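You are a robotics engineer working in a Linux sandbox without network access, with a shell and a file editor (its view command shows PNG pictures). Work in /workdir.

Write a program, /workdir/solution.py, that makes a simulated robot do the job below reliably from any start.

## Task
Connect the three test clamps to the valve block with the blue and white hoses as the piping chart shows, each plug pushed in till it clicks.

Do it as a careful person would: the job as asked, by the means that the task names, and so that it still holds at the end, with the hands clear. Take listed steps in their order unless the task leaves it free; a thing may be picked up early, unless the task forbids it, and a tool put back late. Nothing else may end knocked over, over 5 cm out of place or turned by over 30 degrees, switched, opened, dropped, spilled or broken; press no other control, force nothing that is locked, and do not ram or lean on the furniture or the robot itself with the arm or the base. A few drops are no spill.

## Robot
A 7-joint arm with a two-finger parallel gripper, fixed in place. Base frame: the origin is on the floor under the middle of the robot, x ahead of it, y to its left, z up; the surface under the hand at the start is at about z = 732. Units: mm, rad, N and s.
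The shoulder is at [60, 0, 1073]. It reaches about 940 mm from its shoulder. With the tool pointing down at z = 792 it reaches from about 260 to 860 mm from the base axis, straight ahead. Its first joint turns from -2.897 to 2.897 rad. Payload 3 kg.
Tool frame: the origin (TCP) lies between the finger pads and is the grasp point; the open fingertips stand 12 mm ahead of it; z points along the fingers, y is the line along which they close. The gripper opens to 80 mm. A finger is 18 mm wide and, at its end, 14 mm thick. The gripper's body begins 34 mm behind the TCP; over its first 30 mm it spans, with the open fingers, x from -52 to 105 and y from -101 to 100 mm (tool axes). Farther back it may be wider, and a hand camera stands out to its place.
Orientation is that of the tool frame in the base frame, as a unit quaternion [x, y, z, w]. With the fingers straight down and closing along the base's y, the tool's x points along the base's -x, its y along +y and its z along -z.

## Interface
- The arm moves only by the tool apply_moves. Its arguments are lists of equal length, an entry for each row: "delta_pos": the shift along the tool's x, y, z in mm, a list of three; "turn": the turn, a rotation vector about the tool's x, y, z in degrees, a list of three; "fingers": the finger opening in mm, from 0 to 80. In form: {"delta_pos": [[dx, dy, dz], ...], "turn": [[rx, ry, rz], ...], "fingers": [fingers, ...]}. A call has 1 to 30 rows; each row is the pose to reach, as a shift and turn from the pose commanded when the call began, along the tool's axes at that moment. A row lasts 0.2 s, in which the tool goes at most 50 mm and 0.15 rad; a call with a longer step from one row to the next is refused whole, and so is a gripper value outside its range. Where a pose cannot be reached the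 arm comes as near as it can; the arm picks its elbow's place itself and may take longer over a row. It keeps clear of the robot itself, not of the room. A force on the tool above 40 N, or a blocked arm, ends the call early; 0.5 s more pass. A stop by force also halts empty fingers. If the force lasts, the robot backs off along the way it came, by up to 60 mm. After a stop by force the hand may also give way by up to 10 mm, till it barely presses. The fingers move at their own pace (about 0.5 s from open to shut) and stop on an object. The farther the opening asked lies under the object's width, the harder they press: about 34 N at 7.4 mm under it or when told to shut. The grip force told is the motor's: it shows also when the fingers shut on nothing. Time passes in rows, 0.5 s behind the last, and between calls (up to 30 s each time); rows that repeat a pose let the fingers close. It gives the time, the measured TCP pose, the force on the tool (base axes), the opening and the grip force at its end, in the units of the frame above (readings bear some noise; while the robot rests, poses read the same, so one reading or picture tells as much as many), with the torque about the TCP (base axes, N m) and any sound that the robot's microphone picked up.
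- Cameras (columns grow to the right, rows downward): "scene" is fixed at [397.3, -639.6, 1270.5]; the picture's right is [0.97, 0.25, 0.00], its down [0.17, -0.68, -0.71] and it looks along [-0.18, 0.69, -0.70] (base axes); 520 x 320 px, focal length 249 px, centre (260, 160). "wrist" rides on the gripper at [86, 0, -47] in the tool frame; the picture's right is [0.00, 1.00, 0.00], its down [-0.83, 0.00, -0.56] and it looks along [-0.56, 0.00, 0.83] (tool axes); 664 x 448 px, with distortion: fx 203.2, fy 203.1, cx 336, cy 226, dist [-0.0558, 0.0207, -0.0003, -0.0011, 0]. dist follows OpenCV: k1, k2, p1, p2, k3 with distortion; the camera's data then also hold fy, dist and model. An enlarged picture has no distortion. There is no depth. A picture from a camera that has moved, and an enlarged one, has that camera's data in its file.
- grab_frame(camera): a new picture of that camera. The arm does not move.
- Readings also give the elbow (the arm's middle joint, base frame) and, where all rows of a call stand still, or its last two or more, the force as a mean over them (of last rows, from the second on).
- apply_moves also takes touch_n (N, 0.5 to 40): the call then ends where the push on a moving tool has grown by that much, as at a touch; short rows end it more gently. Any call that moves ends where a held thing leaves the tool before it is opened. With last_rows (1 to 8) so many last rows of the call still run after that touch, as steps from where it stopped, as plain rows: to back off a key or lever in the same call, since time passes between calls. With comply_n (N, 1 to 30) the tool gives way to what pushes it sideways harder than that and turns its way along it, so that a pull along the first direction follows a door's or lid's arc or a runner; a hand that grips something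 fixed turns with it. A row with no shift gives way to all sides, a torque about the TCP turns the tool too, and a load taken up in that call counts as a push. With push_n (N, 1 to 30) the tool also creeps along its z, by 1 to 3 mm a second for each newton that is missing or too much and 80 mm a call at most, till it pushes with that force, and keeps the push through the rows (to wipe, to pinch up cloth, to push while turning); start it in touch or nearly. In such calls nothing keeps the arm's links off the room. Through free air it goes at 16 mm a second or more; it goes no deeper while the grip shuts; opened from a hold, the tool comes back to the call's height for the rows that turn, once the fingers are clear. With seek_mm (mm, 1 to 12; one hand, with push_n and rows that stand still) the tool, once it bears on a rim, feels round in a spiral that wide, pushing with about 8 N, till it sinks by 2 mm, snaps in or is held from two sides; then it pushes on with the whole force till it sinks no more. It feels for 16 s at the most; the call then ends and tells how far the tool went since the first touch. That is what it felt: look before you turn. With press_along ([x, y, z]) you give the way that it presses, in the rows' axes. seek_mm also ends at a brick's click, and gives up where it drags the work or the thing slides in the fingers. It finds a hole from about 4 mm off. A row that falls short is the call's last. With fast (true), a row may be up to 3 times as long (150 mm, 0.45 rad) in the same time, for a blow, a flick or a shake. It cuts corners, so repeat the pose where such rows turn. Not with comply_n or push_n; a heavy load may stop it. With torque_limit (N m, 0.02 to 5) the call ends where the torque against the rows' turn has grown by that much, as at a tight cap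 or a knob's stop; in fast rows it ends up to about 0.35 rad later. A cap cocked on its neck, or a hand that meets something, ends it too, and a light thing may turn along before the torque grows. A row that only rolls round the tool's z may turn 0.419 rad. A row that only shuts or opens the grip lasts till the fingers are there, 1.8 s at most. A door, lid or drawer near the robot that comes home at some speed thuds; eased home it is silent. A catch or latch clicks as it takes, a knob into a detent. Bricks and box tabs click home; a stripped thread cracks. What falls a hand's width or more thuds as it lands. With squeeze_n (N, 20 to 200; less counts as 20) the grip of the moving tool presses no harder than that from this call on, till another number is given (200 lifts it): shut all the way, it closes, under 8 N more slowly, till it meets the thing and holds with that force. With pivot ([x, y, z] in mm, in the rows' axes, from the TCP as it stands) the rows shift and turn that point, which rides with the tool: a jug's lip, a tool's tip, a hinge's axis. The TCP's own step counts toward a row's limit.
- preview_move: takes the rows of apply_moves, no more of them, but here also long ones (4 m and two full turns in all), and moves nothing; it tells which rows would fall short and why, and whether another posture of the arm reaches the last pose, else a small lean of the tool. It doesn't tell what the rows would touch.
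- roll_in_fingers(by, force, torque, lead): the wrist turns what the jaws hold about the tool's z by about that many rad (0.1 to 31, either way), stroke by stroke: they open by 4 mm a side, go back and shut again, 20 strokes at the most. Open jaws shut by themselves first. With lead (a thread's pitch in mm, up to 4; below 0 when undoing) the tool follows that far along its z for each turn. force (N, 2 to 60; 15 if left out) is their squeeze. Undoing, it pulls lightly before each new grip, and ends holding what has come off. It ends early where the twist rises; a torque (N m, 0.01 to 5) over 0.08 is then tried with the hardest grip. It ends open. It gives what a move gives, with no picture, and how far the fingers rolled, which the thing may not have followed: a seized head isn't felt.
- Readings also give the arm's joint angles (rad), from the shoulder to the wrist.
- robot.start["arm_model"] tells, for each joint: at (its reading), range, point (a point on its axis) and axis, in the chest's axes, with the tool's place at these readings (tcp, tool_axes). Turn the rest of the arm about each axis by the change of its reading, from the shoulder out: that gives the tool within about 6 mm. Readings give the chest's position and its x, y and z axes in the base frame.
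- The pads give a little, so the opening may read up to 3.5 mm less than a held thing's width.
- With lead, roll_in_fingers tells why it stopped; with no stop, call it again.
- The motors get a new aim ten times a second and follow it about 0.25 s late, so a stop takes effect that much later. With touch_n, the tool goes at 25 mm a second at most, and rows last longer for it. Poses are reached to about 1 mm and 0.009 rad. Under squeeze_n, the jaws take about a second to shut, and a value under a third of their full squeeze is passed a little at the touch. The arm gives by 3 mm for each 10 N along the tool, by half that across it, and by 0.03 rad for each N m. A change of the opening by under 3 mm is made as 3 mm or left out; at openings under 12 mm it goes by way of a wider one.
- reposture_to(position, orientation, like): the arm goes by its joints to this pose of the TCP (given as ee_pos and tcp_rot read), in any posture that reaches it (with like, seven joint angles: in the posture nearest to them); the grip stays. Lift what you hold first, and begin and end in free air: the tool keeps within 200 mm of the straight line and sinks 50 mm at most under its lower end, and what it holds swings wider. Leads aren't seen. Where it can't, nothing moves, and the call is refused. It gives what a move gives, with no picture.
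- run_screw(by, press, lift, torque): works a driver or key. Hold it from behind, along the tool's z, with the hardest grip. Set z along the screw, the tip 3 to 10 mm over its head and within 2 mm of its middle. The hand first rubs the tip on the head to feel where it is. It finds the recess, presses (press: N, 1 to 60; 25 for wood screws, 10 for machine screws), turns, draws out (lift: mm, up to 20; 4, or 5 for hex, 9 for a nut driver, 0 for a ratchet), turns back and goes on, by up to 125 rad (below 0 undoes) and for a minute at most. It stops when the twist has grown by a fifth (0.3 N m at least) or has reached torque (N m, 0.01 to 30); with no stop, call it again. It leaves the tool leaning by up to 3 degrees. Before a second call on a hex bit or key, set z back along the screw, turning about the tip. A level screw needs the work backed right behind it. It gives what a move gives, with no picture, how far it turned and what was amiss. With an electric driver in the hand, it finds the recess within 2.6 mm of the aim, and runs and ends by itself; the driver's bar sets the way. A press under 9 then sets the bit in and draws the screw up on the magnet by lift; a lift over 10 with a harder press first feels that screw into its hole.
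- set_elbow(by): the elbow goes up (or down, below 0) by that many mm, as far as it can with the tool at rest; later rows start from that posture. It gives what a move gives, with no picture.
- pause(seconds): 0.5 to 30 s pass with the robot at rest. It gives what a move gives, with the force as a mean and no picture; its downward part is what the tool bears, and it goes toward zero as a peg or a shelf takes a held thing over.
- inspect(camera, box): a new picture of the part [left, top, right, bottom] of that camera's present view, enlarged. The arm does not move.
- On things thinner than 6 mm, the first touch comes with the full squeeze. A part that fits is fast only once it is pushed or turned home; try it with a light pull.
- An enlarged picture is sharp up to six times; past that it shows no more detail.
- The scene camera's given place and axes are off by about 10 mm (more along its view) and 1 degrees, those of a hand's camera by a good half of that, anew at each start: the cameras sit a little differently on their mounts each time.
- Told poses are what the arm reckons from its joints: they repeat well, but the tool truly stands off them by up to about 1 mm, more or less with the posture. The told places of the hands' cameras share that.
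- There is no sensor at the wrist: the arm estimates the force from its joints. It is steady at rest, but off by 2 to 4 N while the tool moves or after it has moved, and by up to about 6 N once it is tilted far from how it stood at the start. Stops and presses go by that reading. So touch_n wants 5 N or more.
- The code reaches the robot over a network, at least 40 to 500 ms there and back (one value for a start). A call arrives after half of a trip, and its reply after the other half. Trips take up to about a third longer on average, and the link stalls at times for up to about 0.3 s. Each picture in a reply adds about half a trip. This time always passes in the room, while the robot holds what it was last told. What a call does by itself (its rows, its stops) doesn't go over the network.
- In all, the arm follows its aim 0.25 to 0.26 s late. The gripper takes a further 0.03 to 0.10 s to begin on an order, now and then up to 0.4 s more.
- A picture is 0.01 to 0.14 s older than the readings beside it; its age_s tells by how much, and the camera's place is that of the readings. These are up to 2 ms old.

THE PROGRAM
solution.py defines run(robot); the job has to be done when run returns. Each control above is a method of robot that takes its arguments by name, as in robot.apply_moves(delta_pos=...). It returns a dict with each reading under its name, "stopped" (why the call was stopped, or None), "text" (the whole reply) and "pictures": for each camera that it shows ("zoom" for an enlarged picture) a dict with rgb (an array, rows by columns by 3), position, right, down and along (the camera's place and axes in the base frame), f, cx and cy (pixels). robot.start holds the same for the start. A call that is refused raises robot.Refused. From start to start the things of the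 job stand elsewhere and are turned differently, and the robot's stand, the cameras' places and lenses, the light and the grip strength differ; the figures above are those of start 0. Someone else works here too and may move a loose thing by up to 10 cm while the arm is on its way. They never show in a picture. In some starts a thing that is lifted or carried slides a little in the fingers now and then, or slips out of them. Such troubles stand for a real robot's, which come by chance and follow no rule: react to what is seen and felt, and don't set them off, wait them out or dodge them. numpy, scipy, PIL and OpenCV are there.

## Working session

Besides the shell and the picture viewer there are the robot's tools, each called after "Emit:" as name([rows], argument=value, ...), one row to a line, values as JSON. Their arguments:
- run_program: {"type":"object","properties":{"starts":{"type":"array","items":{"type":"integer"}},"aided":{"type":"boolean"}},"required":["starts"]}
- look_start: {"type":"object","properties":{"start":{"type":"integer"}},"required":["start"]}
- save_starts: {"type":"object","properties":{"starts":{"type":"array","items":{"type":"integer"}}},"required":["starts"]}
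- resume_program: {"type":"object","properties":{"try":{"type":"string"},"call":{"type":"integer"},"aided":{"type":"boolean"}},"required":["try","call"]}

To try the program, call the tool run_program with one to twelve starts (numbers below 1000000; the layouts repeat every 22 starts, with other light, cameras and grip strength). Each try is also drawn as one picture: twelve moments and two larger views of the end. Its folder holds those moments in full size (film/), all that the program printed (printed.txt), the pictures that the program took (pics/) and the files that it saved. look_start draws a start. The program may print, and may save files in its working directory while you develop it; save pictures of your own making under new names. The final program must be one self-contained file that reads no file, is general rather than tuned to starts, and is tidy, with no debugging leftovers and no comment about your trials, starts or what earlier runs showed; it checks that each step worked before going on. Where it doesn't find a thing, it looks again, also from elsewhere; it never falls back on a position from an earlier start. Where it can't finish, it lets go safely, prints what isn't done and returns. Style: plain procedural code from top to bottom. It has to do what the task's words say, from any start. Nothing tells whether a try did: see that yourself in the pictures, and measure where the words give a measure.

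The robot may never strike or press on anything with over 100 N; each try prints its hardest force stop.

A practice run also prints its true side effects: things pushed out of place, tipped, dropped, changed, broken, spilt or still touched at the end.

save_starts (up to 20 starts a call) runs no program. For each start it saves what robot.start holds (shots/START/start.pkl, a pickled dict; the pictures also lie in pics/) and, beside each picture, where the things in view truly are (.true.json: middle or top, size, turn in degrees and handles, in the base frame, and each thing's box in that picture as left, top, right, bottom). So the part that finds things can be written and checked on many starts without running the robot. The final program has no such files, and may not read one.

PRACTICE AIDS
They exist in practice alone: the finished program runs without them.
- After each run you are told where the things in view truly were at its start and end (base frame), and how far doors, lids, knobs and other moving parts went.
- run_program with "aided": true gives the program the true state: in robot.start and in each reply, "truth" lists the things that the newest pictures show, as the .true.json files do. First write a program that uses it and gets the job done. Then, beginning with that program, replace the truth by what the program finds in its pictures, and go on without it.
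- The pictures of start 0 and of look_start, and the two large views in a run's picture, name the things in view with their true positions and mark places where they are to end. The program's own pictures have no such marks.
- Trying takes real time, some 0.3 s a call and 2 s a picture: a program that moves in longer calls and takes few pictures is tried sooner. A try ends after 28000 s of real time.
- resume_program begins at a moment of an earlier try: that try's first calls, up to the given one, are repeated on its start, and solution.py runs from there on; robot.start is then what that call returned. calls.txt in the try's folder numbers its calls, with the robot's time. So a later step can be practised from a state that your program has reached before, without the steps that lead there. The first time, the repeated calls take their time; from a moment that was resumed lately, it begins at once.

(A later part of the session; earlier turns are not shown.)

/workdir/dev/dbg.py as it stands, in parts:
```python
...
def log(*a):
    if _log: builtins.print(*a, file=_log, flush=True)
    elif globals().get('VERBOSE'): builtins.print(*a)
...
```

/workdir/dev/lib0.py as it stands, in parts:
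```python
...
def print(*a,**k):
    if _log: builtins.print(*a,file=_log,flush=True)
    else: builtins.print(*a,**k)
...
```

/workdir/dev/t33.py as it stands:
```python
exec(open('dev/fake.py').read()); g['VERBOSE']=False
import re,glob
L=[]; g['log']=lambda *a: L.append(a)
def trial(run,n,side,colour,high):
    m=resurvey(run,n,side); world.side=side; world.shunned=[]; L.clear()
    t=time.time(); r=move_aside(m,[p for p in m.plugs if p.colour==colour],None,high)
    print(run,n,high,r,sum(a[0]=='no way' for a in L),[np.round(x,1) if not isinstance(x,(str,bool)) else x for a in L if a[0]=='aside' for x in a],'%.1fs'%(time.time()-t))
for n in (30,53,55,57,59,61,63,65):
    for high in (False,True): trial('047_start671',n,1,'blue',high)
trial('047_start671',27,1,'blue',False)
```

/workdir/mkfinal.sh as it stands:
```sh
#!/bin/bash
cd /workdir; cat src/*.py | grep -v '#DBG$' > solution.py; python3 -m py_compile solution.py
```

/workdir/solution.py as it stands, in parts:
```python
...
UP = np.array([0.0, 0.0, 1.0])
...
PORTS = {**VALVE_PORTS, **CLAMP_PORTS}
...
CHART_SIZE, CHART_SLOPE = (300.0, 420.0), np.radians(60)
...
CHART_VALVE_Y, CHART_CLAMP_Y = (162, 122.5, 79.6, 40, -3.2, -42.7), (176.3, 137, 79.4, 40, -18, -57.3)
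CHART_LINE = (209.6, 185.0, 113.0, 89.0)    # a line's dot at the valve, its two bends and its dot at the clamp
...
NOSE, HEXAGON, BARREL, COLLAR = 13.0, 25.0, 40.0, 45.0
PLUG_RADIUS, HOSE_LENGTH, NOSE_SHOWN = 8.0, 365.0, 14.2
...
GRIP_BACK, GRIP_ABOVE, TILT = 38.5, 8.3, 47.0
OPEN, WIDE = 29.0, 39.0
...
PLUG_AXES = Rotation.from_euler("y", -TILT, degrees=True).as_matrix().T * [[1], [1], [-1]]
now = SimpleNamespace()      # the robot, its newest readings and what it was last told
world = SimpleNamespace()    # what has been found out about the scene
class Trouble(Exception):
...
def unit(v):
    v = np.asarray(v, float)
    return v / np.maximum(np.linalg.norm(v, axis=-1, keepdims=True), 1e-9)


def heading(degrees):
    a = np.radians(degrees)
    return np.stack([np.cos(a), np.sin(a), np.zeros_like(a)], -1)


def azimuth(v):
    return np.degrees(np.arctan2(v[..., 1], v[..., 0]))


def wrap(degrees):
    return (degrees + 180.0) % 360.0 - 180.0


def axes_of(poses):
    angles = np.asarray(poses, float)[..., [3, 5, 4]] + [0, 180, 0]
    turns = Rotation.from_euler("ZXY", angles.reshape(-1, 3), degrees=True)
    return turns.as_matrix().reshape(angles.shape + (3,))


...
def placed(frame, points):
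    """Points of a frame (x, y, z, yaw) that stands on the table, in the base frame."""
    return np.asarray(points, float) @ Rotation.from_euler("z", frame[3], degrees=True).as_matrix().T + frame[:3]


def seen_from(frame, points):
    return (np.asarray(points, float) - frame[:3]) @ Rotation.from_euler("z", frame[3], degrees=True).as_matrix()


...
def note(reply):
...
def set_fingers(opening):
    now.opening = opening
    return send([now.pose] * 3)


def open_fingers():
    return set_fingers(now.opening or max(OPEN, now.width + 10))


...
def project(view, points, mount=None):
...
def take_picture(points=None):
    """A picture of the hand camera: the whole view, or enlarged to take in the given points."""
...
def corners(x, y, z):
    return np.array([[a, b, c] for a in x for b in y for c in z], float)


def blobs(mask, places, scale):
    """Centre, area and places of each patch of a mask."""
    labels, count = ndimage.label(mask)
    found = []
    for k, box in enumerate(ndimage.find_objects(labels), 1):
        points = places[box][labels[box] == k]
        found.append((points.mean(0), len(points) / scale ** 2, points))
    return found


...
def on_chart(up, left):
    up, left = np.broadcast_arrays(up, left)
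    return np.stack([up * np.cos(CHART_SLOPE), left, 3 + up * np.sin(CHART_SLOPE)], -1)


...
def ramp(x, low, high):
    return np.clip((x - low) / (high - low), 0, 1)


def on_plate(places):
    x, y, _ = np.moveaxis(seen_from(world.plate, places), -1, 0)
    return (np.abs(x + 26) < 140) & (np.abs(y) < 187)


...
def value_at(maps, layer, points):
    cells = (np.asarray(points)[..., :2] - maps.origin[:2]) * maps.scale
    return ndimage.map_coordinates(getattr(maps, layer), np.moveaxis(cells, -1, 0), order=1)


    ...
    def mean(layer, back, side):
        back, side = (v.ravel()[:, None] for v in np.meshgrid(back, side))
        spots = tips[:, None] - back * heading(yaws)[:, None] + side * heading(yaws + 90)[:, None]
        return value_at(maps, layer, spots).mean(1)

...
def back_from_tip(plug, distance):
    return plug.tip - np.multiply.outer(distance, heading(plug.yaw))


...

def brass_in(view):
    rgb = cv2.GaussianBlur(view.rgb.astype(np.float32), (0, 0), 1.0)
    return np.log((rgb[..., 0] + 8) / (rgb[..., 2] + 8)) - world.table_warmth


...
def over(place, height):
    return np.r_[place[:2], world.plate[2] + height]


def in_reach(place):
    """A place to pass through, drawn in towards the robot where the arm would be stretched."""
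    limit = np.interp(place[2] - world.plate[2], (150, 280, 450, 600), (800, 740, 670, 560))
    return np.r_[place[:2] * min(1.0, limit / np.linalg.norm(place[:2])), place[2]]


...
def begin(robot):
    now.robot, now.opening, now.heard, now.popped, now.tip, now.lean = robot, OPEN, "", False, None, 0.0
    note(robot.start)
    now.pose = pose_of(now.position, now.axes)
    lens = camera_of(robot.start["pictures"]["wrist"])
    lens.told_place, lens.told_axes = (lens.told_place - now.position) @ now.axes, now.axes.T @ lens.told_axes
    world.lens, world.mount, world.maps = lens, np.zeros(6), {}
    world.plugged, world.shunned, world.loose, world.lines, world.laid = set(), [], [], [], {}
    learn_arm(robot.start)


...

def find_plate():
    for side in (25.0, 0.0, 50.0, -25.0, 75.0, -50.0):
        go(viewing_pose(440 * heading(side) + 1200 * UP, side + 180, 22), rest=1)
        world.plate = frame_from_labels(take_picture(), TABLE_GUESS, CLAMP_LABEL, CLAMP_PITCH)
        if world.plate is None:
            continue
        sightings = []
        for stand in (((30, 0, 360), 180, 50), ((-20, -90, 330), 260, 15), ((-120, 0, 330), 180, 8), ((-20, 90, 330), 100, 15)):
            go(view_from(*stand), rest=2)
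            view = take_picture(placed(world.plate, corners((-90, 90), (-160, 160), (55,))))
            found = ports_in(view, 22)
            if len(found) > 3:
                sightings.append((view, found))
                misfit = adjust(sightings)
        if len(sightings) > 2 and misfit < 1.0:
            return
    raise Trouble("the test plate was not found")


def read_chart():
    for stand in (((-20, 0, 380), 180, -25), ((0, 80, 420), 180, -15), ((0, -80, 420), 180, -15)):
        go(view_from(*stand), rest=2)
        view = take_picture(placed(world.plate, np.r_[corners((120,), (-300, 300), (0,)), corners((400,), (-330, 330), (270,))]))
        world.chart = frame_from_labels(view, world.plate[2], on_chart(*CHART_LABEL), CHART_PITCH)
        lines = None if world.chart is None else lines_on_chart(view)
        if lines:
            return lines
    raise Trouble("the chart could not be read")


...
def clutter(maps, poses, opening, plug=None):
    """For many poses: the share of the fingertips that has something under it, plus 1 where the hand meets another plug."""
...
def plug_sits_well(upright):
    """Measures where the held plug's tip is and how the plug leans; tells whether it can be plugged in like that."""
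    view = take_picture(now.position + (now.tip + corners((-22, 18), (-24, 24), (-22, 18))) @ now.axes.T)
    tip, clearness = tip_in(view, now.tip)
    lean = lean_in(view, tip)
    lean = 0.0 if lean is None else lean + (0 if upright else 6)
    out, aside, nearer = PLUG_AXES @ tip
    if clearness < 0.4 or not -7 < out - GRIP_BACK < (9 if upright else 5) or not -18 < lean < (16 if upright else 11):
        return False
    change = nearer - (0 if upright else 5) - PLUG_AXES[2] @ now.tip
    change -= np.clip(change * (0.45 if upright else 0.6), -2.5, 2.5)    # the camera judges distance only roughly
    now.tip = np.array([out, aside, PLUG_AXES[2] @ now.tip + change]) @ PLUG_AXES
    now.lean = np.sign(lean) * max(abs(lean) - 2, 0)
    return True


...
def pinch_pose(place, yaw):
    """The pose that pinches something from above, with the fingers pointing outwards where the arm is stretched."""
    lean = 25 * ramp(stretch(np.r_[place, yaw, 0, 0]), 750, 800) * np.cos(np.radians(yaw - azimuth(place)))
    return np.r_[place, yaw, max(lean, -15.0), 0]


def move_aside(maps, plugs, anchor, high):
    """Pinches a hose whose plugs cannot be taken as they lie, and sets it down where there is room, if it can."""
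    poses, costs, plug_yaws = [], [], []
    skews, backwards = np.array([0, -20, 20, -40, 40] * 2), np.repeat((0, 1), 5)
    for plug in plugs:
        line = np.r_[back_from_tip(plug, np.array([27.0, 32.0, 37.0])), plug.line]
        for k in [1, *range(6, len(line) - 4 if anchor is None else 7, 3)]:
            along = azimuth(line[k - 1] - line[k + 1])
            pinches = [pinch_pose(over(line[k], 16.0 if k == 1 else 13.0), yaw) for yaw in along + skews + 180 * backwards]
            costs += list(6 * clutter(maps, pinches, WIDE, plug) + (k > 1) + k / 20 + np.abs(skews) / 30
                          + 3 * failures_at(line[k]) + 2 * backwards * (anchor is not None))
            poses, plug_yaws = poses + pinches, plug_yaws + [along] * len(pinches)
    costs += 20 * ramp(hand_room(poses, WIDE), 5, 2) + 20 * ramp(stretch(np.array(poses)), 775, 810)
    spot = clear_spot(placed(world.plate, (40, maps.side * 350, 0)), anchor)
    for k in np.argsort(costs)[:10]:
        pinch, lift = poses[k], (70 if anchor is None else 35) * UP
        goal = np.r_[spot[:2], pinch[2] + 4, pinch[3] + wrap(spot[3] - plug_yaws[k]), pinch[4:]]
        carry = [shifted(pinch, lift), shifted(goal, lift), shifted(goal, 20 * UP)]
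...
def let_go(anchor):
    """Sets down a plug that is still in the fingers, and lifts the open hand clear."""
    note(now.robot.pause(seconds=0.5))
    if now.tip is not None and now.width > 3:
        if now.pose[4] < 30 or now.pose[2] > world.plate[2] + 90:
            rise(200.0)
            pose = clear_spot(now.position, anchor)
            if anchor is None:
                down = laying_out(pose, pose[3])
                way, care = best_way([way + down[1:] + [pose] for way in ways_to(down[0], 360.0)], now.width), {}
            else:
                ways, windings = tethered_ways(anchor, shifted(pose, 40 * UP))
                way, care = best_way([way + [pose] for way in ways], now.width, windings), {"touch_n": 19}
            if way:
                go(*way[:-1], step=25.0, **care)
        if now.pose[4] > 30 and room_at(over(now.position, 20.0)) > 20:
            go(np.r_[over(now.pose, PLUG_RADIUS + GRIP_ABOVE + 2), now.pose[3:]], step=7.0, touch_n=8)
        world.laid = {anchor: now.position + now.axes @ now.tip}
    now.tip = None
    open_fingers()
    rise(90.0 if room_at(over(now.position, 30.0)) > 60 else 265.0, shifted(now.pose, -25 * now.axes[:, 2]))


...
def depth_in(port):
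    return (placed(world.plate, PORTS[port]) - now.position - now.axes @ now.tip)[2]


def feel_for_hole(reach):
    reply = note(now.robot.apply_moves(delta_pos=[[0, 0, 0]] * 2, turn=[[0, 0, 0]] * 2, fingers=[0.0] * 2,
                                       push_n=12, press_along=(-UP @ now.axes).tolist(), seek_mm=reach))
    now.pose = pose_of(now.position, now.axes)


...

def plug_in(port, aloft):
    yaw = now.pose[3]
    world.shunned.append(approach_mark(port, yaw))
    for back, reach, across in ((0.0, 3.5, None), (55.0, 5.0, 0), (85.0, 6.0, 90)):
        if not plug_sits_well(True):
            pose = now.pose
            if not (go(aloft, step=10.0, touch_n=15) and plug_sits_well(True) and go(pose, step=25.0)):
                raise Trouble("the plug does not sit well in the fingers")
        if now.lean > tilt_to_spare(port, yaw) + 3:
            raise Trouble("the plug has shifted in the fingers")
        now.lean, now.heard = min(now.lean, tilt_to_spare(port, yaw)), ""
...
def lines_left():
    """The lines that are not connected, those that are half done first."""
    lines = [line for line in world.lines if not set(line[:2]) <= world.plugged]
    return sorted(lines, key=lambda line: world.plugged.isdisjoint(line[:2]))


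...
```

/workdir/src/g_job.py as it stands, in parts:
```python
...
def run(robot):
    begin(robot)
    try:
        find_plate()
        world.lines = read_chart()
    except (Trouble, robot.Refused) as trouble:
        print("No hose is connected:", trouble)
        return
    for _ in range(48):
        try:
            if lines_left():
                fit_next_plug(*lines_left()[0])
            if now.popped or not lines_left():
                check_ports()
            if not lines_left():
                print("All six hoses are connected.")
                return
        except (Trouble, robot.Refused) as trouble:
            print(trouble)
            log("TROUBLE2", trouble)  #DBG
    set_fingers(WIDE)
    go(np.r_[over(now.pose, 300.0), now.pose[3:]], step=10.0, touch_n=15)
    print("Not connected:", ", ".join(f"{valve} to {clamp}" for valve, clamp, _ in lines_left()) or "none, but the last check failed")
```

```bash
cd /workdir; grep -n -v '#DBG$' src/*.py | awk -F: '{l=$0; sub(/^[^:]*:[^:]*:/,"",l); if(length(l)>120) print $1":"$2":"length(l)":"l}'
```

```text
src/d_chart.py:17:125:    lines = [[np.interp(along, CHART_LINE[::-1], (low, low, high, high)) for low in CHART_CLAMP_Y] for high in CHART_VALVE_Y]
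src/d_chart.py:19:128:    inked = np.array([ndimage.binary_dilation(ink, iterations=3)[along.astype(int), columns].mean(-1) for ink in inks.values()])
src/d_chart.py:32:138:    return (share > 0) & (share < 1) & (np.abs(hit[..., 1]) < CHART_SIZE[1] / 2 + 4) & (hit[..., 2] < on_chart(CHART_SIZE[0], 0.0)[2] + 4)
src/d_hose.py:23:122:    white = ramp(-warmth, 0.08, 0.2) * ramp(-warmth, 0.8, 0.55) * ramp(lighter, -0.1, 0.12) * (1 - 0.6 * on_plate(places))
src/d_hose.py:45:125:    score += mean("thing", body, (-5, -2, 2, 5)) - mean("brass", body, (-3, 0, 3)) - 0.6 * mean("thing", body, (-10.5, 10.5))
src/d_hose.py:46:123:    blue, white = ((mean(c, (BARREL + 1.5, BARREL + 3.5), (-4, 0, 4)) + mean(c, COLLAR + np.array([2, 5, 8]), (-1, 1))) / 2
src/d_hose.py:59:123:    return SimpleNamespace(tip=tip, yaw=wrap(yaw), score=scores[best], colour="blue" if blueness[best] > 0.35 else "white")
src/d_hose.py:103:135:            arrived = (np.linalg.norm(lines[:, -1] - back_from_tip(other, COLLAR), axis=1) < 5) & (np.abs(wrap(yaws - other.yaw)) < 40)
src/d_tip.py:11:124:    outline = [((-back, side * 3.08), (0, side)) for back in (2.5, 3.5, 4.5, 5.5, 8.5, 9.5, 10.5, 11.5) for side in (-1, 1)]
src/d_tip.py:16:130:        pixels = [project(view, now.position + (tips[:, None] + edge + way * gap * normal) @ now.axes.T) - 0.5 for way in (-1, 1)]
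src/d_tip.py:21:130:    for reach, counts, gap in (((16, 4, 0), (33, 9, 1), 1.2), ((1.5, 1, 12), (11, 9, 13), 0.5), ((0.4, 0.3, 2), (9, 7, 17), 0.3)):
src/d_tip.py:32:126:    pixels = project(view, now.position + (tip + corners(-backs, np.linspace(-2, 2, 5), (0,)) @ PLUG_AXES) @ now.axes.T) - 0.5
src/e_arm.py:59:122:    boxes += [(port * (1, 1, 0) - (9, 9, 0), port + (9, 9, 33 * (name in world.plugged))) for name, port in PORTS.items()]
src/f_plan.py:13:123:                                                 np.interp(shares, tilting, (start[4], end[4])), start[5] * (1 - shares)]))
src/f_plan.py:26:136:    costs = extra + steps.sum(1) + 20 * ramp(steps.max(1), 0.4, 1.0) + 8 * ramp(margin[:, -1], 0.3, 0) + 4 * ramp(margin.min(1), 0.2, 0)
src/f_plan.py:77:131:        note(now.robot.reposture_to(position=pose[:3].tolist(), orientation=Rotation.from_matrix(axes_of(pose)).as_quat().tolist(),
src/f_plan.py:86:127:    """A way that tips the hand back till the camera hangs down, lifts it so that a hose slides off, and rights it; or None."""
src/f_plan.py:97:124:    """Lifts the hand out from among the hoses. Where one has caught on it, slackens it and draws the hand from under it."""
src/f_plan.py:123:144:            way, tried = [np.r_[now.pose[:3] + 15 * back, now.pose[3], 5, 0], np.r_[now.pose[:3] + 45 * back + 20 * UP, now.pose[3], 15, 0]], []
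src/f_plan.py:174:133:    first, last = (port + min(170, np.linalg.norm(out)) * unit(out) for out in ((p[:3] - port) * (1, 1, 0) for p in (now.pose, end)))
src/g_job.py:27:128:        for stand in (((30, 0, 360), 180, 50), ((-20, -90, 330), 260, 15), ((-120, 0, 330), 180, 8), ((-20, 90, 330), 100, 15)):
src/g_job.py:42:129:        view = take_picture(placed(world.plate, np.r_[corners((120,), (-300, 300), (0,)), corners((400,), (-330, 330), (270,))]))
src/g_job.py:75:124:    """For many poses: the share of the fingertips that has something under it, plus 1 where the hand meets another plug."""
src/g_job.py:171:121:    """A grip pose near a place, where a plug would lie on bare table with room for the hand, within its hose's reach."""
src/g_job.py:175:132:    spots = placed(world.plate, corners(np.arange(-130, 191, 10), maps.side * np.arange(260, 521, 10), (PLUG_RADIUS + GRIP_ABOVE,)))
src/g_job.py:180:123:    costs = 15 * value_at(maps, "taken", beds).mean(1) + 8 * clutter(maps, poses, OPEN) + 6 * value_at(maps, "busy", spots)
src/g_job.py:185:134:        costs += 3 * ramp(room_at(spots - 200 * heading(poses[:, 3])), 70, 0) + 3 * ramp(seen_from(world.plate, spots)[:, 0], 30, -60)
src/g_job.py:194:138:    return [np.r_[in_reach(pose[:3] + height * UP - back * heading(yaw)), pose[3:]] for back, height in ((170, 360), (150, 220), (0, 20))]
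src/g_job.py:211:123:            pinches = [pinch_pose(over(line[k], 16.0 if k == 1 else 13.0), yaw) for yaw in along + skews + 180 * backwards]
src/g_job.py:251:128:    stubs = [placed(world.plate, PORTS[other] + height * UP) for other in world.plugged - {port} for height in (40, 50, 60, 70)]
src/g_job.py:288:126:        lay_there = any(np.linalg.norm(plug.tip - old.tip) < 25 and abs(wrap(plug.yaw - old.yaw)) < 35 for old in world.loose)
src/g_job.py:292:125:    plugs = [plug for plug in maps.plugs if plug.colour == colour and np.linalg.norm(plug.tip - port) < HOSE_LENGTH + COLLAR]
src/g_job.py:304:122:    """Takes the free plug of the hose that hangs from the anchor port; tells whether it lay so that it could be taken."""
src/g_job.py:328:129:                world.loose = [plug for plug in world.maps[world.side].plugs if plug is not grip[0] and plug is not grip[0].mate]
src/g_job.py:377:130:        costs.append(np.mean(ramp(np.array(gaps), 55, 15) + 3 * ramp(rooms, 25, 0)) + near_edge + abs(angle - angles.mean()) / 150
src/g_job.py:399:125:            ways, costs, goals = ways + found, costs + [cost + trail_cost] * len(found), goals + [(port, trail)] * len(found)
src/g_job.py:405:123:    world.laid, world.trail = {port: place - 70 * heading(way[-1][3]) + 210 * heading(trail)}, place + 280 * heading(trail)
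src/g_job.py:447:121:    """Poses that lower the held plug some way behind a port and then bring it forward, under hoses that arch over it."""
src/g_job.py:597:134:    print("Not connected:", ", ".join(f"{valve} to {clamp}" for valve, clamp, _ in lines_left()) or "none, but the last check failed")
```

```bash
cd /workdir; cp -r src /tmp/src_048; cat > /tmp/tidy.py <<'E'
import glob
files={f:open(f).read() for f in glob.glob('src/*.py')}
def r(old,new):
    hit=[f for f in files if old in files[f]]
    assert len(hit)==1 and files[hit[0]].count(old)==1,(old,hit)
    files[hit[0]]=files[hit[0]].replace(old,new)
r('''    lines = [[np.interp(along, CHART_LINE[::-1], (low, low, high, high)) for low in CHART_CLAMP_Y] for high in CHART_VALVE_Y]
''','''    lines = [[np.interp(along, CHART_LINE[::-1], (low, low, high, high)) for low in CHART_CLAMP_Y]
             for high in CHART_VALVE_Y]
''')
r('''    inked = np.array([ndimage.binary_dilation(ink, iterations=3)[along.astype(int), columns].mean(-1) for ink in inks.values()])
''','''    inked = np.array([ndimage.binary_dilation(ink, iterations=3)[along.astype(int), columns].mean(-1)
                      for ink in inks.values()])
''')
r('''    return (share > 0) & (share < 1) & (np.abs(hit[..., 1]) < CHART_SIZE[1] / 2 + 4) & (hit[..., 2] < on_chart(CHART_SIZE[0], 0.0)[2] + 4)
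''','''    on_sheet = (np.abs(hit[..., 1]) < CHART_SIZE[1] / 2 + 4) & (hit[..., 2] < on_chart(CHART_SIZE[0], 0.0)[2] + 4)
    return (share > 0) & (share < 1) & on_sheet
''')
r('''    white = ramp(-warmth, 0.08, 0.2) * ramp(-warmth, 0.8, 0.55) * ramp(lighter, -0.1, 0.12) * (1 - 0.6 * on_plate(places))
''','''    white = ramp(-warmth, 0.08, 0.2) * ramp(-warmth, 0.8, 0.55) * ramp(lighter, -0.1, 0.12)
    white *= 1 - 0.6 * on_plate(places)
''')
r('''    score += mean("thing", body, (-5, -2, 2, 5)) - mean("brass", body, (-3, 0, 3)) - 0.6 * mean("thing", body, (-10.5, 10.5))
    blue, white = ((mean(c, (BARREL + 1.5, BARREL + 3.5), (-4, 0, 4)) + mean(c, COLLAR + np.array([2, 5, 8]), (-1, 1))) / 2
                   for c in ("blue", "white"))
''','''    score += mean("thing", body, (-5, -2, 2, 5)) - mean("brass", body, (-3, 0, 3))
    score -= 0.6 * mean("thing", body, (-10.5, 10.5))
    collar, hose = BARREL + np.array([1.5, 3.5]), COLLAR + np.array([2, 5, 8])
    blue, white = ((mean(colour, collar, (-4, 0, 4)) + mean(colour, hose, (-1, 1))) / 2 for colour in ("blue", "white"))
''')
r('''    return SimpleNamespace(tip=tip, yaw=wrap(yaw), score=scores[best], colour="blue" if blueness[best] > 0.35 else "white")
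''','''    colour = "blue" if blueness[best] > 0.35 else "white"
    return SimpleNamespace(tip=tip, yaw=wrap(yaw), score=scores[best], colour=colour)
''')
r('''            arrived = (np.linalg.norm(lines[:, -1] - back_from_tip(other, COLLAR), axis=1) < 5) & (np.abs(wrap(yaws - other.yaw)) < 40)
''','''            gaps = np.linalg.norm(lines[:, -1] - back_from_tip(other, COLLAR), axis=1)
            arrived = (gaps < 5) & (np.abs(wrap(yaws - other.yaw)) < 40)
''')
r('''def brass_in(view):''','''# ---------------------------------------------------------------- the plug in the fingers

def brass_in(view):''')
r('''    outline = [((-back, side * 3.08), (0, side)) for back in (2.5, 3.5, 4.5, 5.5, 8.5, 9.5, 10.5, 11.5) for side in (-1, 1)]
''','''    backs = 2.5, 3.5, 4.5, 5.5, 8.5, 9.5, 10.5, 11.5    # the groove in the nose is left out
    outline = [((-back, side * 3.08), (0, side)) for back in backs for side in (-1, 1)]
''')
r('''        pixels = [project(view, now.position + (tips[:, None] + edge + way * gap * normal) @ now.axes.T) - 0.5 for way in (-1, 1)]
''','''        pixels = [project(view, from_tool(tips[:, None] + edge + way * gap * normal)) - 0.5 for way in (-1, 1)]
''')
r('''def brass_in(view):''','''def from_tool(points):
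    return now.position + points @ now.axes.T


def brass_in(view):''')
r('''    for reach, counts, gap in (((16, 4, 0), (33, 9, 1), 1.2), ((1.5, 1, 12), (11, 9, 13), 0.5), ((0.4, 0.3, 2), (9, 7, 17), 0.3)):
''','''    for reach, counts, gap in (((16, 4, 0), (33, 9, 1), 1.2), ((1.5, 1, 12), (11, 9, 13), 0.5),
                               ((0.4, 0.3, 2), (9, 7, 17), 0.3)):
''')
r('''project(view, now.position + (tip + corners(-backs, np.linspace(-2, 2, 5), (0,)) @ PLUG_AXES) @ now.axes.T) - 0.5''',
  '''project(view, from_tool(tip + corners(-backs, np.linspace(-2, 2, 5), (0,)) @ PLUG_AXES)) - 0.5''')
r('''take_picture(now.position + (now.tip + corners((-22, 18), (-24, 24), (-22, 18))) @ now.axes.T)''','''take_picture(from_tool(now.tip + corners((-22, 18), (-24, 24), (-22, 18))))''')
r('''{anchor: now.position + now.axes @ now.tip}''','''{anchor: from_tool(now.tip)}''')
r('''(placed(world.plate, PORTS[port]) - now.position - now.axes @ now.tip)[2]''','''(placed(world.plate, PORTS[port]) - from_tool(now.tip))[2]''')
r('''    boxes += [(port * (1, 1, 0) - (9, 9, 0), port + (9, 9, 33 * (name in world.plugged))) for name, port in PORTS.items()]
''','''    boxes += [(port * (1, 1, 0) - (9, 9, 0), port + (9, 9, 33 * (name in world.plugged)))
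              for name, port in PORTS.items()]
''')
r('''                                                 np.interp(shares, tilting, (start[4], end[4])), start[5] * (1 - shares)]))
''','''                                                 np.interp(shares, tilting, (start[4], end[4])),
                                                 start[5] * (1 - shares)]))
''')
r('''    costs = extra + steps.sum(1) + 20 * ramp(steps.max(1), 0.4, 1.0) + 8 * ramp(margin[:, -1], 0.3, 0) + 4 * ramp(margin.min(1), 0.2, 0)
''','''    costs = extra + steps.sum(1) + 20 * ramp(steps.max(1), 0.4, 1.0)
    costs += 8 * ramp(margin[:, -1], 0.3, 0) + 4 * ramp(margin.min(1), 0.2, 0)
''')
r('''        note(now.robot.reposture_to(position=pose[:3].tolist(), orientation=Rotation.from_matrix(axes_of(pose)).as_quat().tolist(),
''','''        note(now.robot.reposture_to(position=pose[:3].tolist(),
                                    orientation=Rotation.from_matrix(axes_of(pose)).as_quat().tolist(),
''')
r('''"""A way that tips the hand back till the camera hangs down, lifts it so that a hose slides off, and rights it; or None."""''',
  '''"""A way that tips the hand till the camera hangs down, lifts it so a hose slides off, and rights it; or None."""''')
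r('''"""Lifts the hand out from among the hoses. Where one has caught on it, slackens it and draws the hand from under it."""''',
  '''"""Lifts the hand out from among the hoses. Where one catches on it, slackens it and slips out from under it."""''')
r('''            way, tried = [np.r_[now.pose[:3] + 15 * back, now.pose[3], 5, 0], np.r_[now.pose[:3] + 45 * back + 20 * UP, now.pose[3], 15, 0]], []
''','''            way = [np.r_[now.pose[:3] + 15 * back, now.pose[3], 5, 0],
                   np.r_[now.pose[:3] + 45 * back + 20 * UP, now.pose[3], 15, 0]]
            tried = []
''')
r('''    first, last = (port + min(170, np.linalg.norm(out)) * unit(out) for out in ((p[:3] - port) * (1, 1, 0) for p in (now.pose, end)))
''','''    outs = [(pose[:3] - port) * (1, 1, 0) for pose in (now.pose, end)]
    first, last = (port + min(170, np.linalg.norm(out)) * unit(out) for out in outs)
''')
r('''        for stand in (((30, 0, 360), 180, 50), ((-20, -90, 330), 260, 15), ((-120, 0, 330), 180, 8), ((-20, 90, 330), 100, 15)):
''','''        for stand in (((30, 0, 360), 180, 50), ((-20, -90, 330), 260, 15),
                      ((-120, 0, 330), 180, 8), ((-20, 90, 330), 100, 15)):
''')
r('''def read_chart():
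''','''def read_chart():
    behind_plate = np.r_[corners((120,), (-300, 300), (0,)), corners((400,), (-330, 330), (270,))]
''')
r('''take_picture(placed(world.plate, np.r_[corners((120,), (-300, 300), (0,)), corners((400,), (-330, 330), (270,))]))''','''take_picture(placed(world.plate, behind_plate))''')
r('''"""For many poses: the share of the fingertips that has something under it, plus 1 where the hand meets another plug."""''',
  '''"""For many poses: the share of the fingertips with something under it, plus 1 where the hand meets another plug."""''')
r('''"""A grip pose near a place, where a plug would lie on bare table with room for the hand, within its hose's reach."""''',
  '''"""A grip pose near a place, where a plug would lie on bare table with room for the hand, in its hose's reach."""''')
r('''    spots = placed(world.plate, corners(np.arange(-130, 191, 10), maps.side * np.arange(260, 521, 10), (PLUG_RADIUS + GRIP_ABOVE,)))
''','''    grid = corners(np.arange(-130, 191, 10), maps.side * np.arange(260, 521, 10), (PLUG_RADIUS + GRIP_ABOVE,))
    spots = placed(world.plate, grid)
''')
r('''    costs = 15 * value_at(maps, "taken", beds).mean(1) + 8 * clutter(maps, poses, OPEN) + 6 * value_at(maps, "busy", spots)
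''','''    costs = 15 * value_at(maps, "taken", beds).mean(1) + 6 * value_at(maps, "busy", spots)
    costs = costs + 8 * clutter(maps, poses, OPEN)
''')
r('''3 * ramp(seen_from(world.plate, spots)[:, 0], 30, -60)''','''3 * ramp(grid[:, 0], 30, -60)''')
r('''    return [np.r_[in_reach(pose[:3] + height * UP - back * heading(yaw)), pose[3:]] for back, height in ((170, 360), (150, 220), (0, 20))]
''','''    return [np.r_[in_reach(pose[:3] + height * UP - back * heading(yaw)), pose[3:]]
            for back, height in ((170, 360), (150, 220), (0, 20))]
''')
r('''            along = azimuth(line[k - 1] - line[k + 1])
            pinches = [pinch_pose(over(line[k], 16.0 if k == 1 else 13.0), yaw) for yaw in along + skews + 180 * backwards]
''','''            place, along = over(line[k], 16.0 if k == 1 else 13.0), azimuth(line[k - 1] - line[k + 1])
            pinches = [pinch_pose(place, yaw) for yaw in along + skews + 180 * backwards]
''')
r('''    stubs = [placed(world.plate, PORTS[other] + height * UP) for other in world.plugged - {port} for height in (40, 50, 60, 70)]
''','''    stubs = [placed(world.plate, PORTS[other] + height * UP)
             for other in world.plugged - {port} for height in (40, 50, 60, 70)]
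''')
r('''        lay_there = any(np.linalg.norm(plug.tip - old.tip) < 25 and abs(wrap(plug.yaw - old.yaw)) < 35 for old in world.loose)
''','''        lay_there = any(np.linalg.norm(plug.tip - old.tip) < 25 and abs(wrap(plug.yaw - old.yaw)) < 35
                        for old in world.loose)
''')
r('''    plugs = [plug for plug in maps.plugs if plug.colour == colour and np.linalg.norm(plug.tip - port) < HOSE_LENGTH + COLLAR]
''','''    plugs = [plug for plug in maps.plugs
             if plug.colour == colour and np.linalg.norm(plug.tip - port) < HOSE_LENGTH + COLLAR]
''')
r('''"""Takes the free plug of the hose that hangs from the anchor port; tells whether it lay so that it could be taken."""''',
  '''"""Takes the free plug of the hose that hangs from the anchor port; tells whether it could be taken."""''')
r('''                world.loose = [plug for plug in world.maps[world.side].plugs if plug is not grip[0] and plug is not grip[0].mate]
''','''                world.loose = [plug for plug in world.maps[world.side].plugs
                               if plug is not grip[0] and plug is not grip[0].mate]
''')
r('''        costs.append(np.mean(ramp(np.array(gaps), 55, 15) + 3 * ramp(rooms, 25, 0)) + near_edge + abs(angle - angles.mean()) / 150
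''','''        crowded = np.mean(ramp(np.array(gaps), 55, 15) + 3 * ramp(rooms, 25, 0))
        costs.append(crowded + near_edge + abs(angle - angles.mean()) / 150
''')
r('''            ways, costs, goals = ways + found, costs + [cost + trail_cost] * len(found), goals + [(port, trail)] * len(found)
''','''            ways += found
            costs += [cost + trail_cost] * len(found)
            goals += [(port, trail)] * len(found)
''')
r('''    world.laid, world.trail = {port: place - 70 * heading(way[-1][3]) + 210 * heading(trail)}, place + 280 * heading(trail)
''','''    world.laid = {port: place - 70 * heading(way[-1][3]) + 210 * heading(trail)}
    world.trail = place + 280 * heading(trail)
''')
r('''"""Poses that lower the held plug some way behind a port and then bring it forward, under hoses that arch over it."""''',
  '''"""Poses that lower the held plug behind a port and then bring it forward, under hoses that arch over it."""''')
r('''    print("Not connected:", ", ".join(f"{valve} to {clamp}" for valve, clamp, _ in lines_left()) or "none, but the last check failed")
''','''    left = ", ".join(f"{valve} to {clamp}" for valve, clamp, _ in lines_left())
    print("Not connected: " + left if left else "All plugs clicked in, but the last look at the ports is missing.")
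''')
r('''    labels, count = ndimage.label(mask)
''','''    labels = ndimage.label(mask)[0]
''')
r('''    reply = note(now.robot.apply_moves(delta_pos=[[0, 0, 0]] * 2, turn=[[0, 0, 0]] * 2, fingers=[0.0] * 2,
                                       push_n=12, press_along=(-UP @ now.axes).tolist(), seek_mm=reach))
''','''    note(now.robot.apply_moves(delta_pos=[[0, 0, 0]] * 2, turn=[[0, 0, 0]] * 2, fingers=[0.0] * 2,
                               push_n=12, press_along=(-UP @ now.axes).tolist(), seek_mm=reach))
    reply = now.reply  #DBG
''')
r('''            log("TROUBLE2", trouble)  #DBG
    set_fingers(WIDE)
''','''            log("TROUBLE2", trouble)  #DBG
            now.tip = None
            open_fingers()
''')
r('''    world.plugged, world.shunned, world.loose, world.lines, world.laid = set(), [], [], [], {}
''','''    world.lines = []         # (valve port, clamp port, colour) as the chart shows them
    world.plugged = set()    # ports whose plug has clicked in
    world.shunned = []       # places of attempts on the present hose, so that the next one is made elsewhere
    world.loose = []         # plugs of hoses that are not yet taken up
    world.laid = {}          # by anchor port: about where the free plug of its hose was laid down
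''')
r('''def plug_in(port, aloft):
''','''def plug_in(port, aloft):
    """Finds the port's hole with the held plug, pushes the plug in till it clicks and lets go of it."""
''')
r('''def find_plate():
''','''def find_plate():
    """Finds the test plate roughly by its labels and then exactly by its ports, seen from several sides."""
''')
for f,s in files.items(): open(f,'w').write(s)
E
python3 /tmp/tidy.py && ./mkfinal.sh && awk 'length>120' solution.py; wc solution.py; tail -32 solution.py
```

```text
 1414  9006 70218 solution.py


def lines_left():
    """The lines that are not connected, those that are half done first."""
    lines = [line for line in world.lines if not set(line[:2]) <= world.plugged]
    return sorted(lines, key=lambda line: world.plugged.isdisjoint(line[:2]))


def run(robot):
    begin(robot)
    try:
        find_plate()
        world.lines = read_chart()
    except (Trouble, robot.Refused) as trouble:
        print("No hose is connected:", trouble)
        return
    for _ in range(48):
        try:
            if lines_left():
                fit_next_plug(*lines_left()[0])
            if now.popped or not lines_left():
                check_ports()
            if not lines_left():
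                print("All six hoses are connected.")
                return
        except (Trouble, robot.Refused) as trouble:
            print(trouble)
            now.tip = None
            open_fingers()
    go(np.r_[over(now.pose, 300.0), now.pose[3:]], step=10.0, touch_n=15)
    left = ", ".join(f"{valve} to {clamp}" for valve, clamp, _ in lines_left())
    print("Not connected: " + left if left else "All plugs clicked in, but the last look at the ports is missing.")
```

```bash
cd /workdir; sed -i 's/    costs = costs + 8 \* clutter(maps, poses, OPEN)/    costs += 8 * clutter(maps, poses, OPEN)/' src/g_job.py; ./mk.sh; python3 dev/t33.py | tail -2; ./mkfinal.sh; grep -c "DBG\|log(\"" solution.py; cp solution.py /tmp/final_049.py; cp -r src /tmp/src_049
```

```text
047_start671 65 True True 4 ['aside', array([230.4, 333.9,  16. ]), np.float64(-24.1), np.float64(16.2), np.float64(7.0), 'to', array([ 40., 370.,  20.]), True] 1.4s
047_start671 27 False True 0 ['aside', array([141.3, 101.7,  16. ]), np.float64(22.9), np.float64(0.0), np.float64(0.1), 'to', array([ 40., 370.,  20.]), False] 0.9s
0
```

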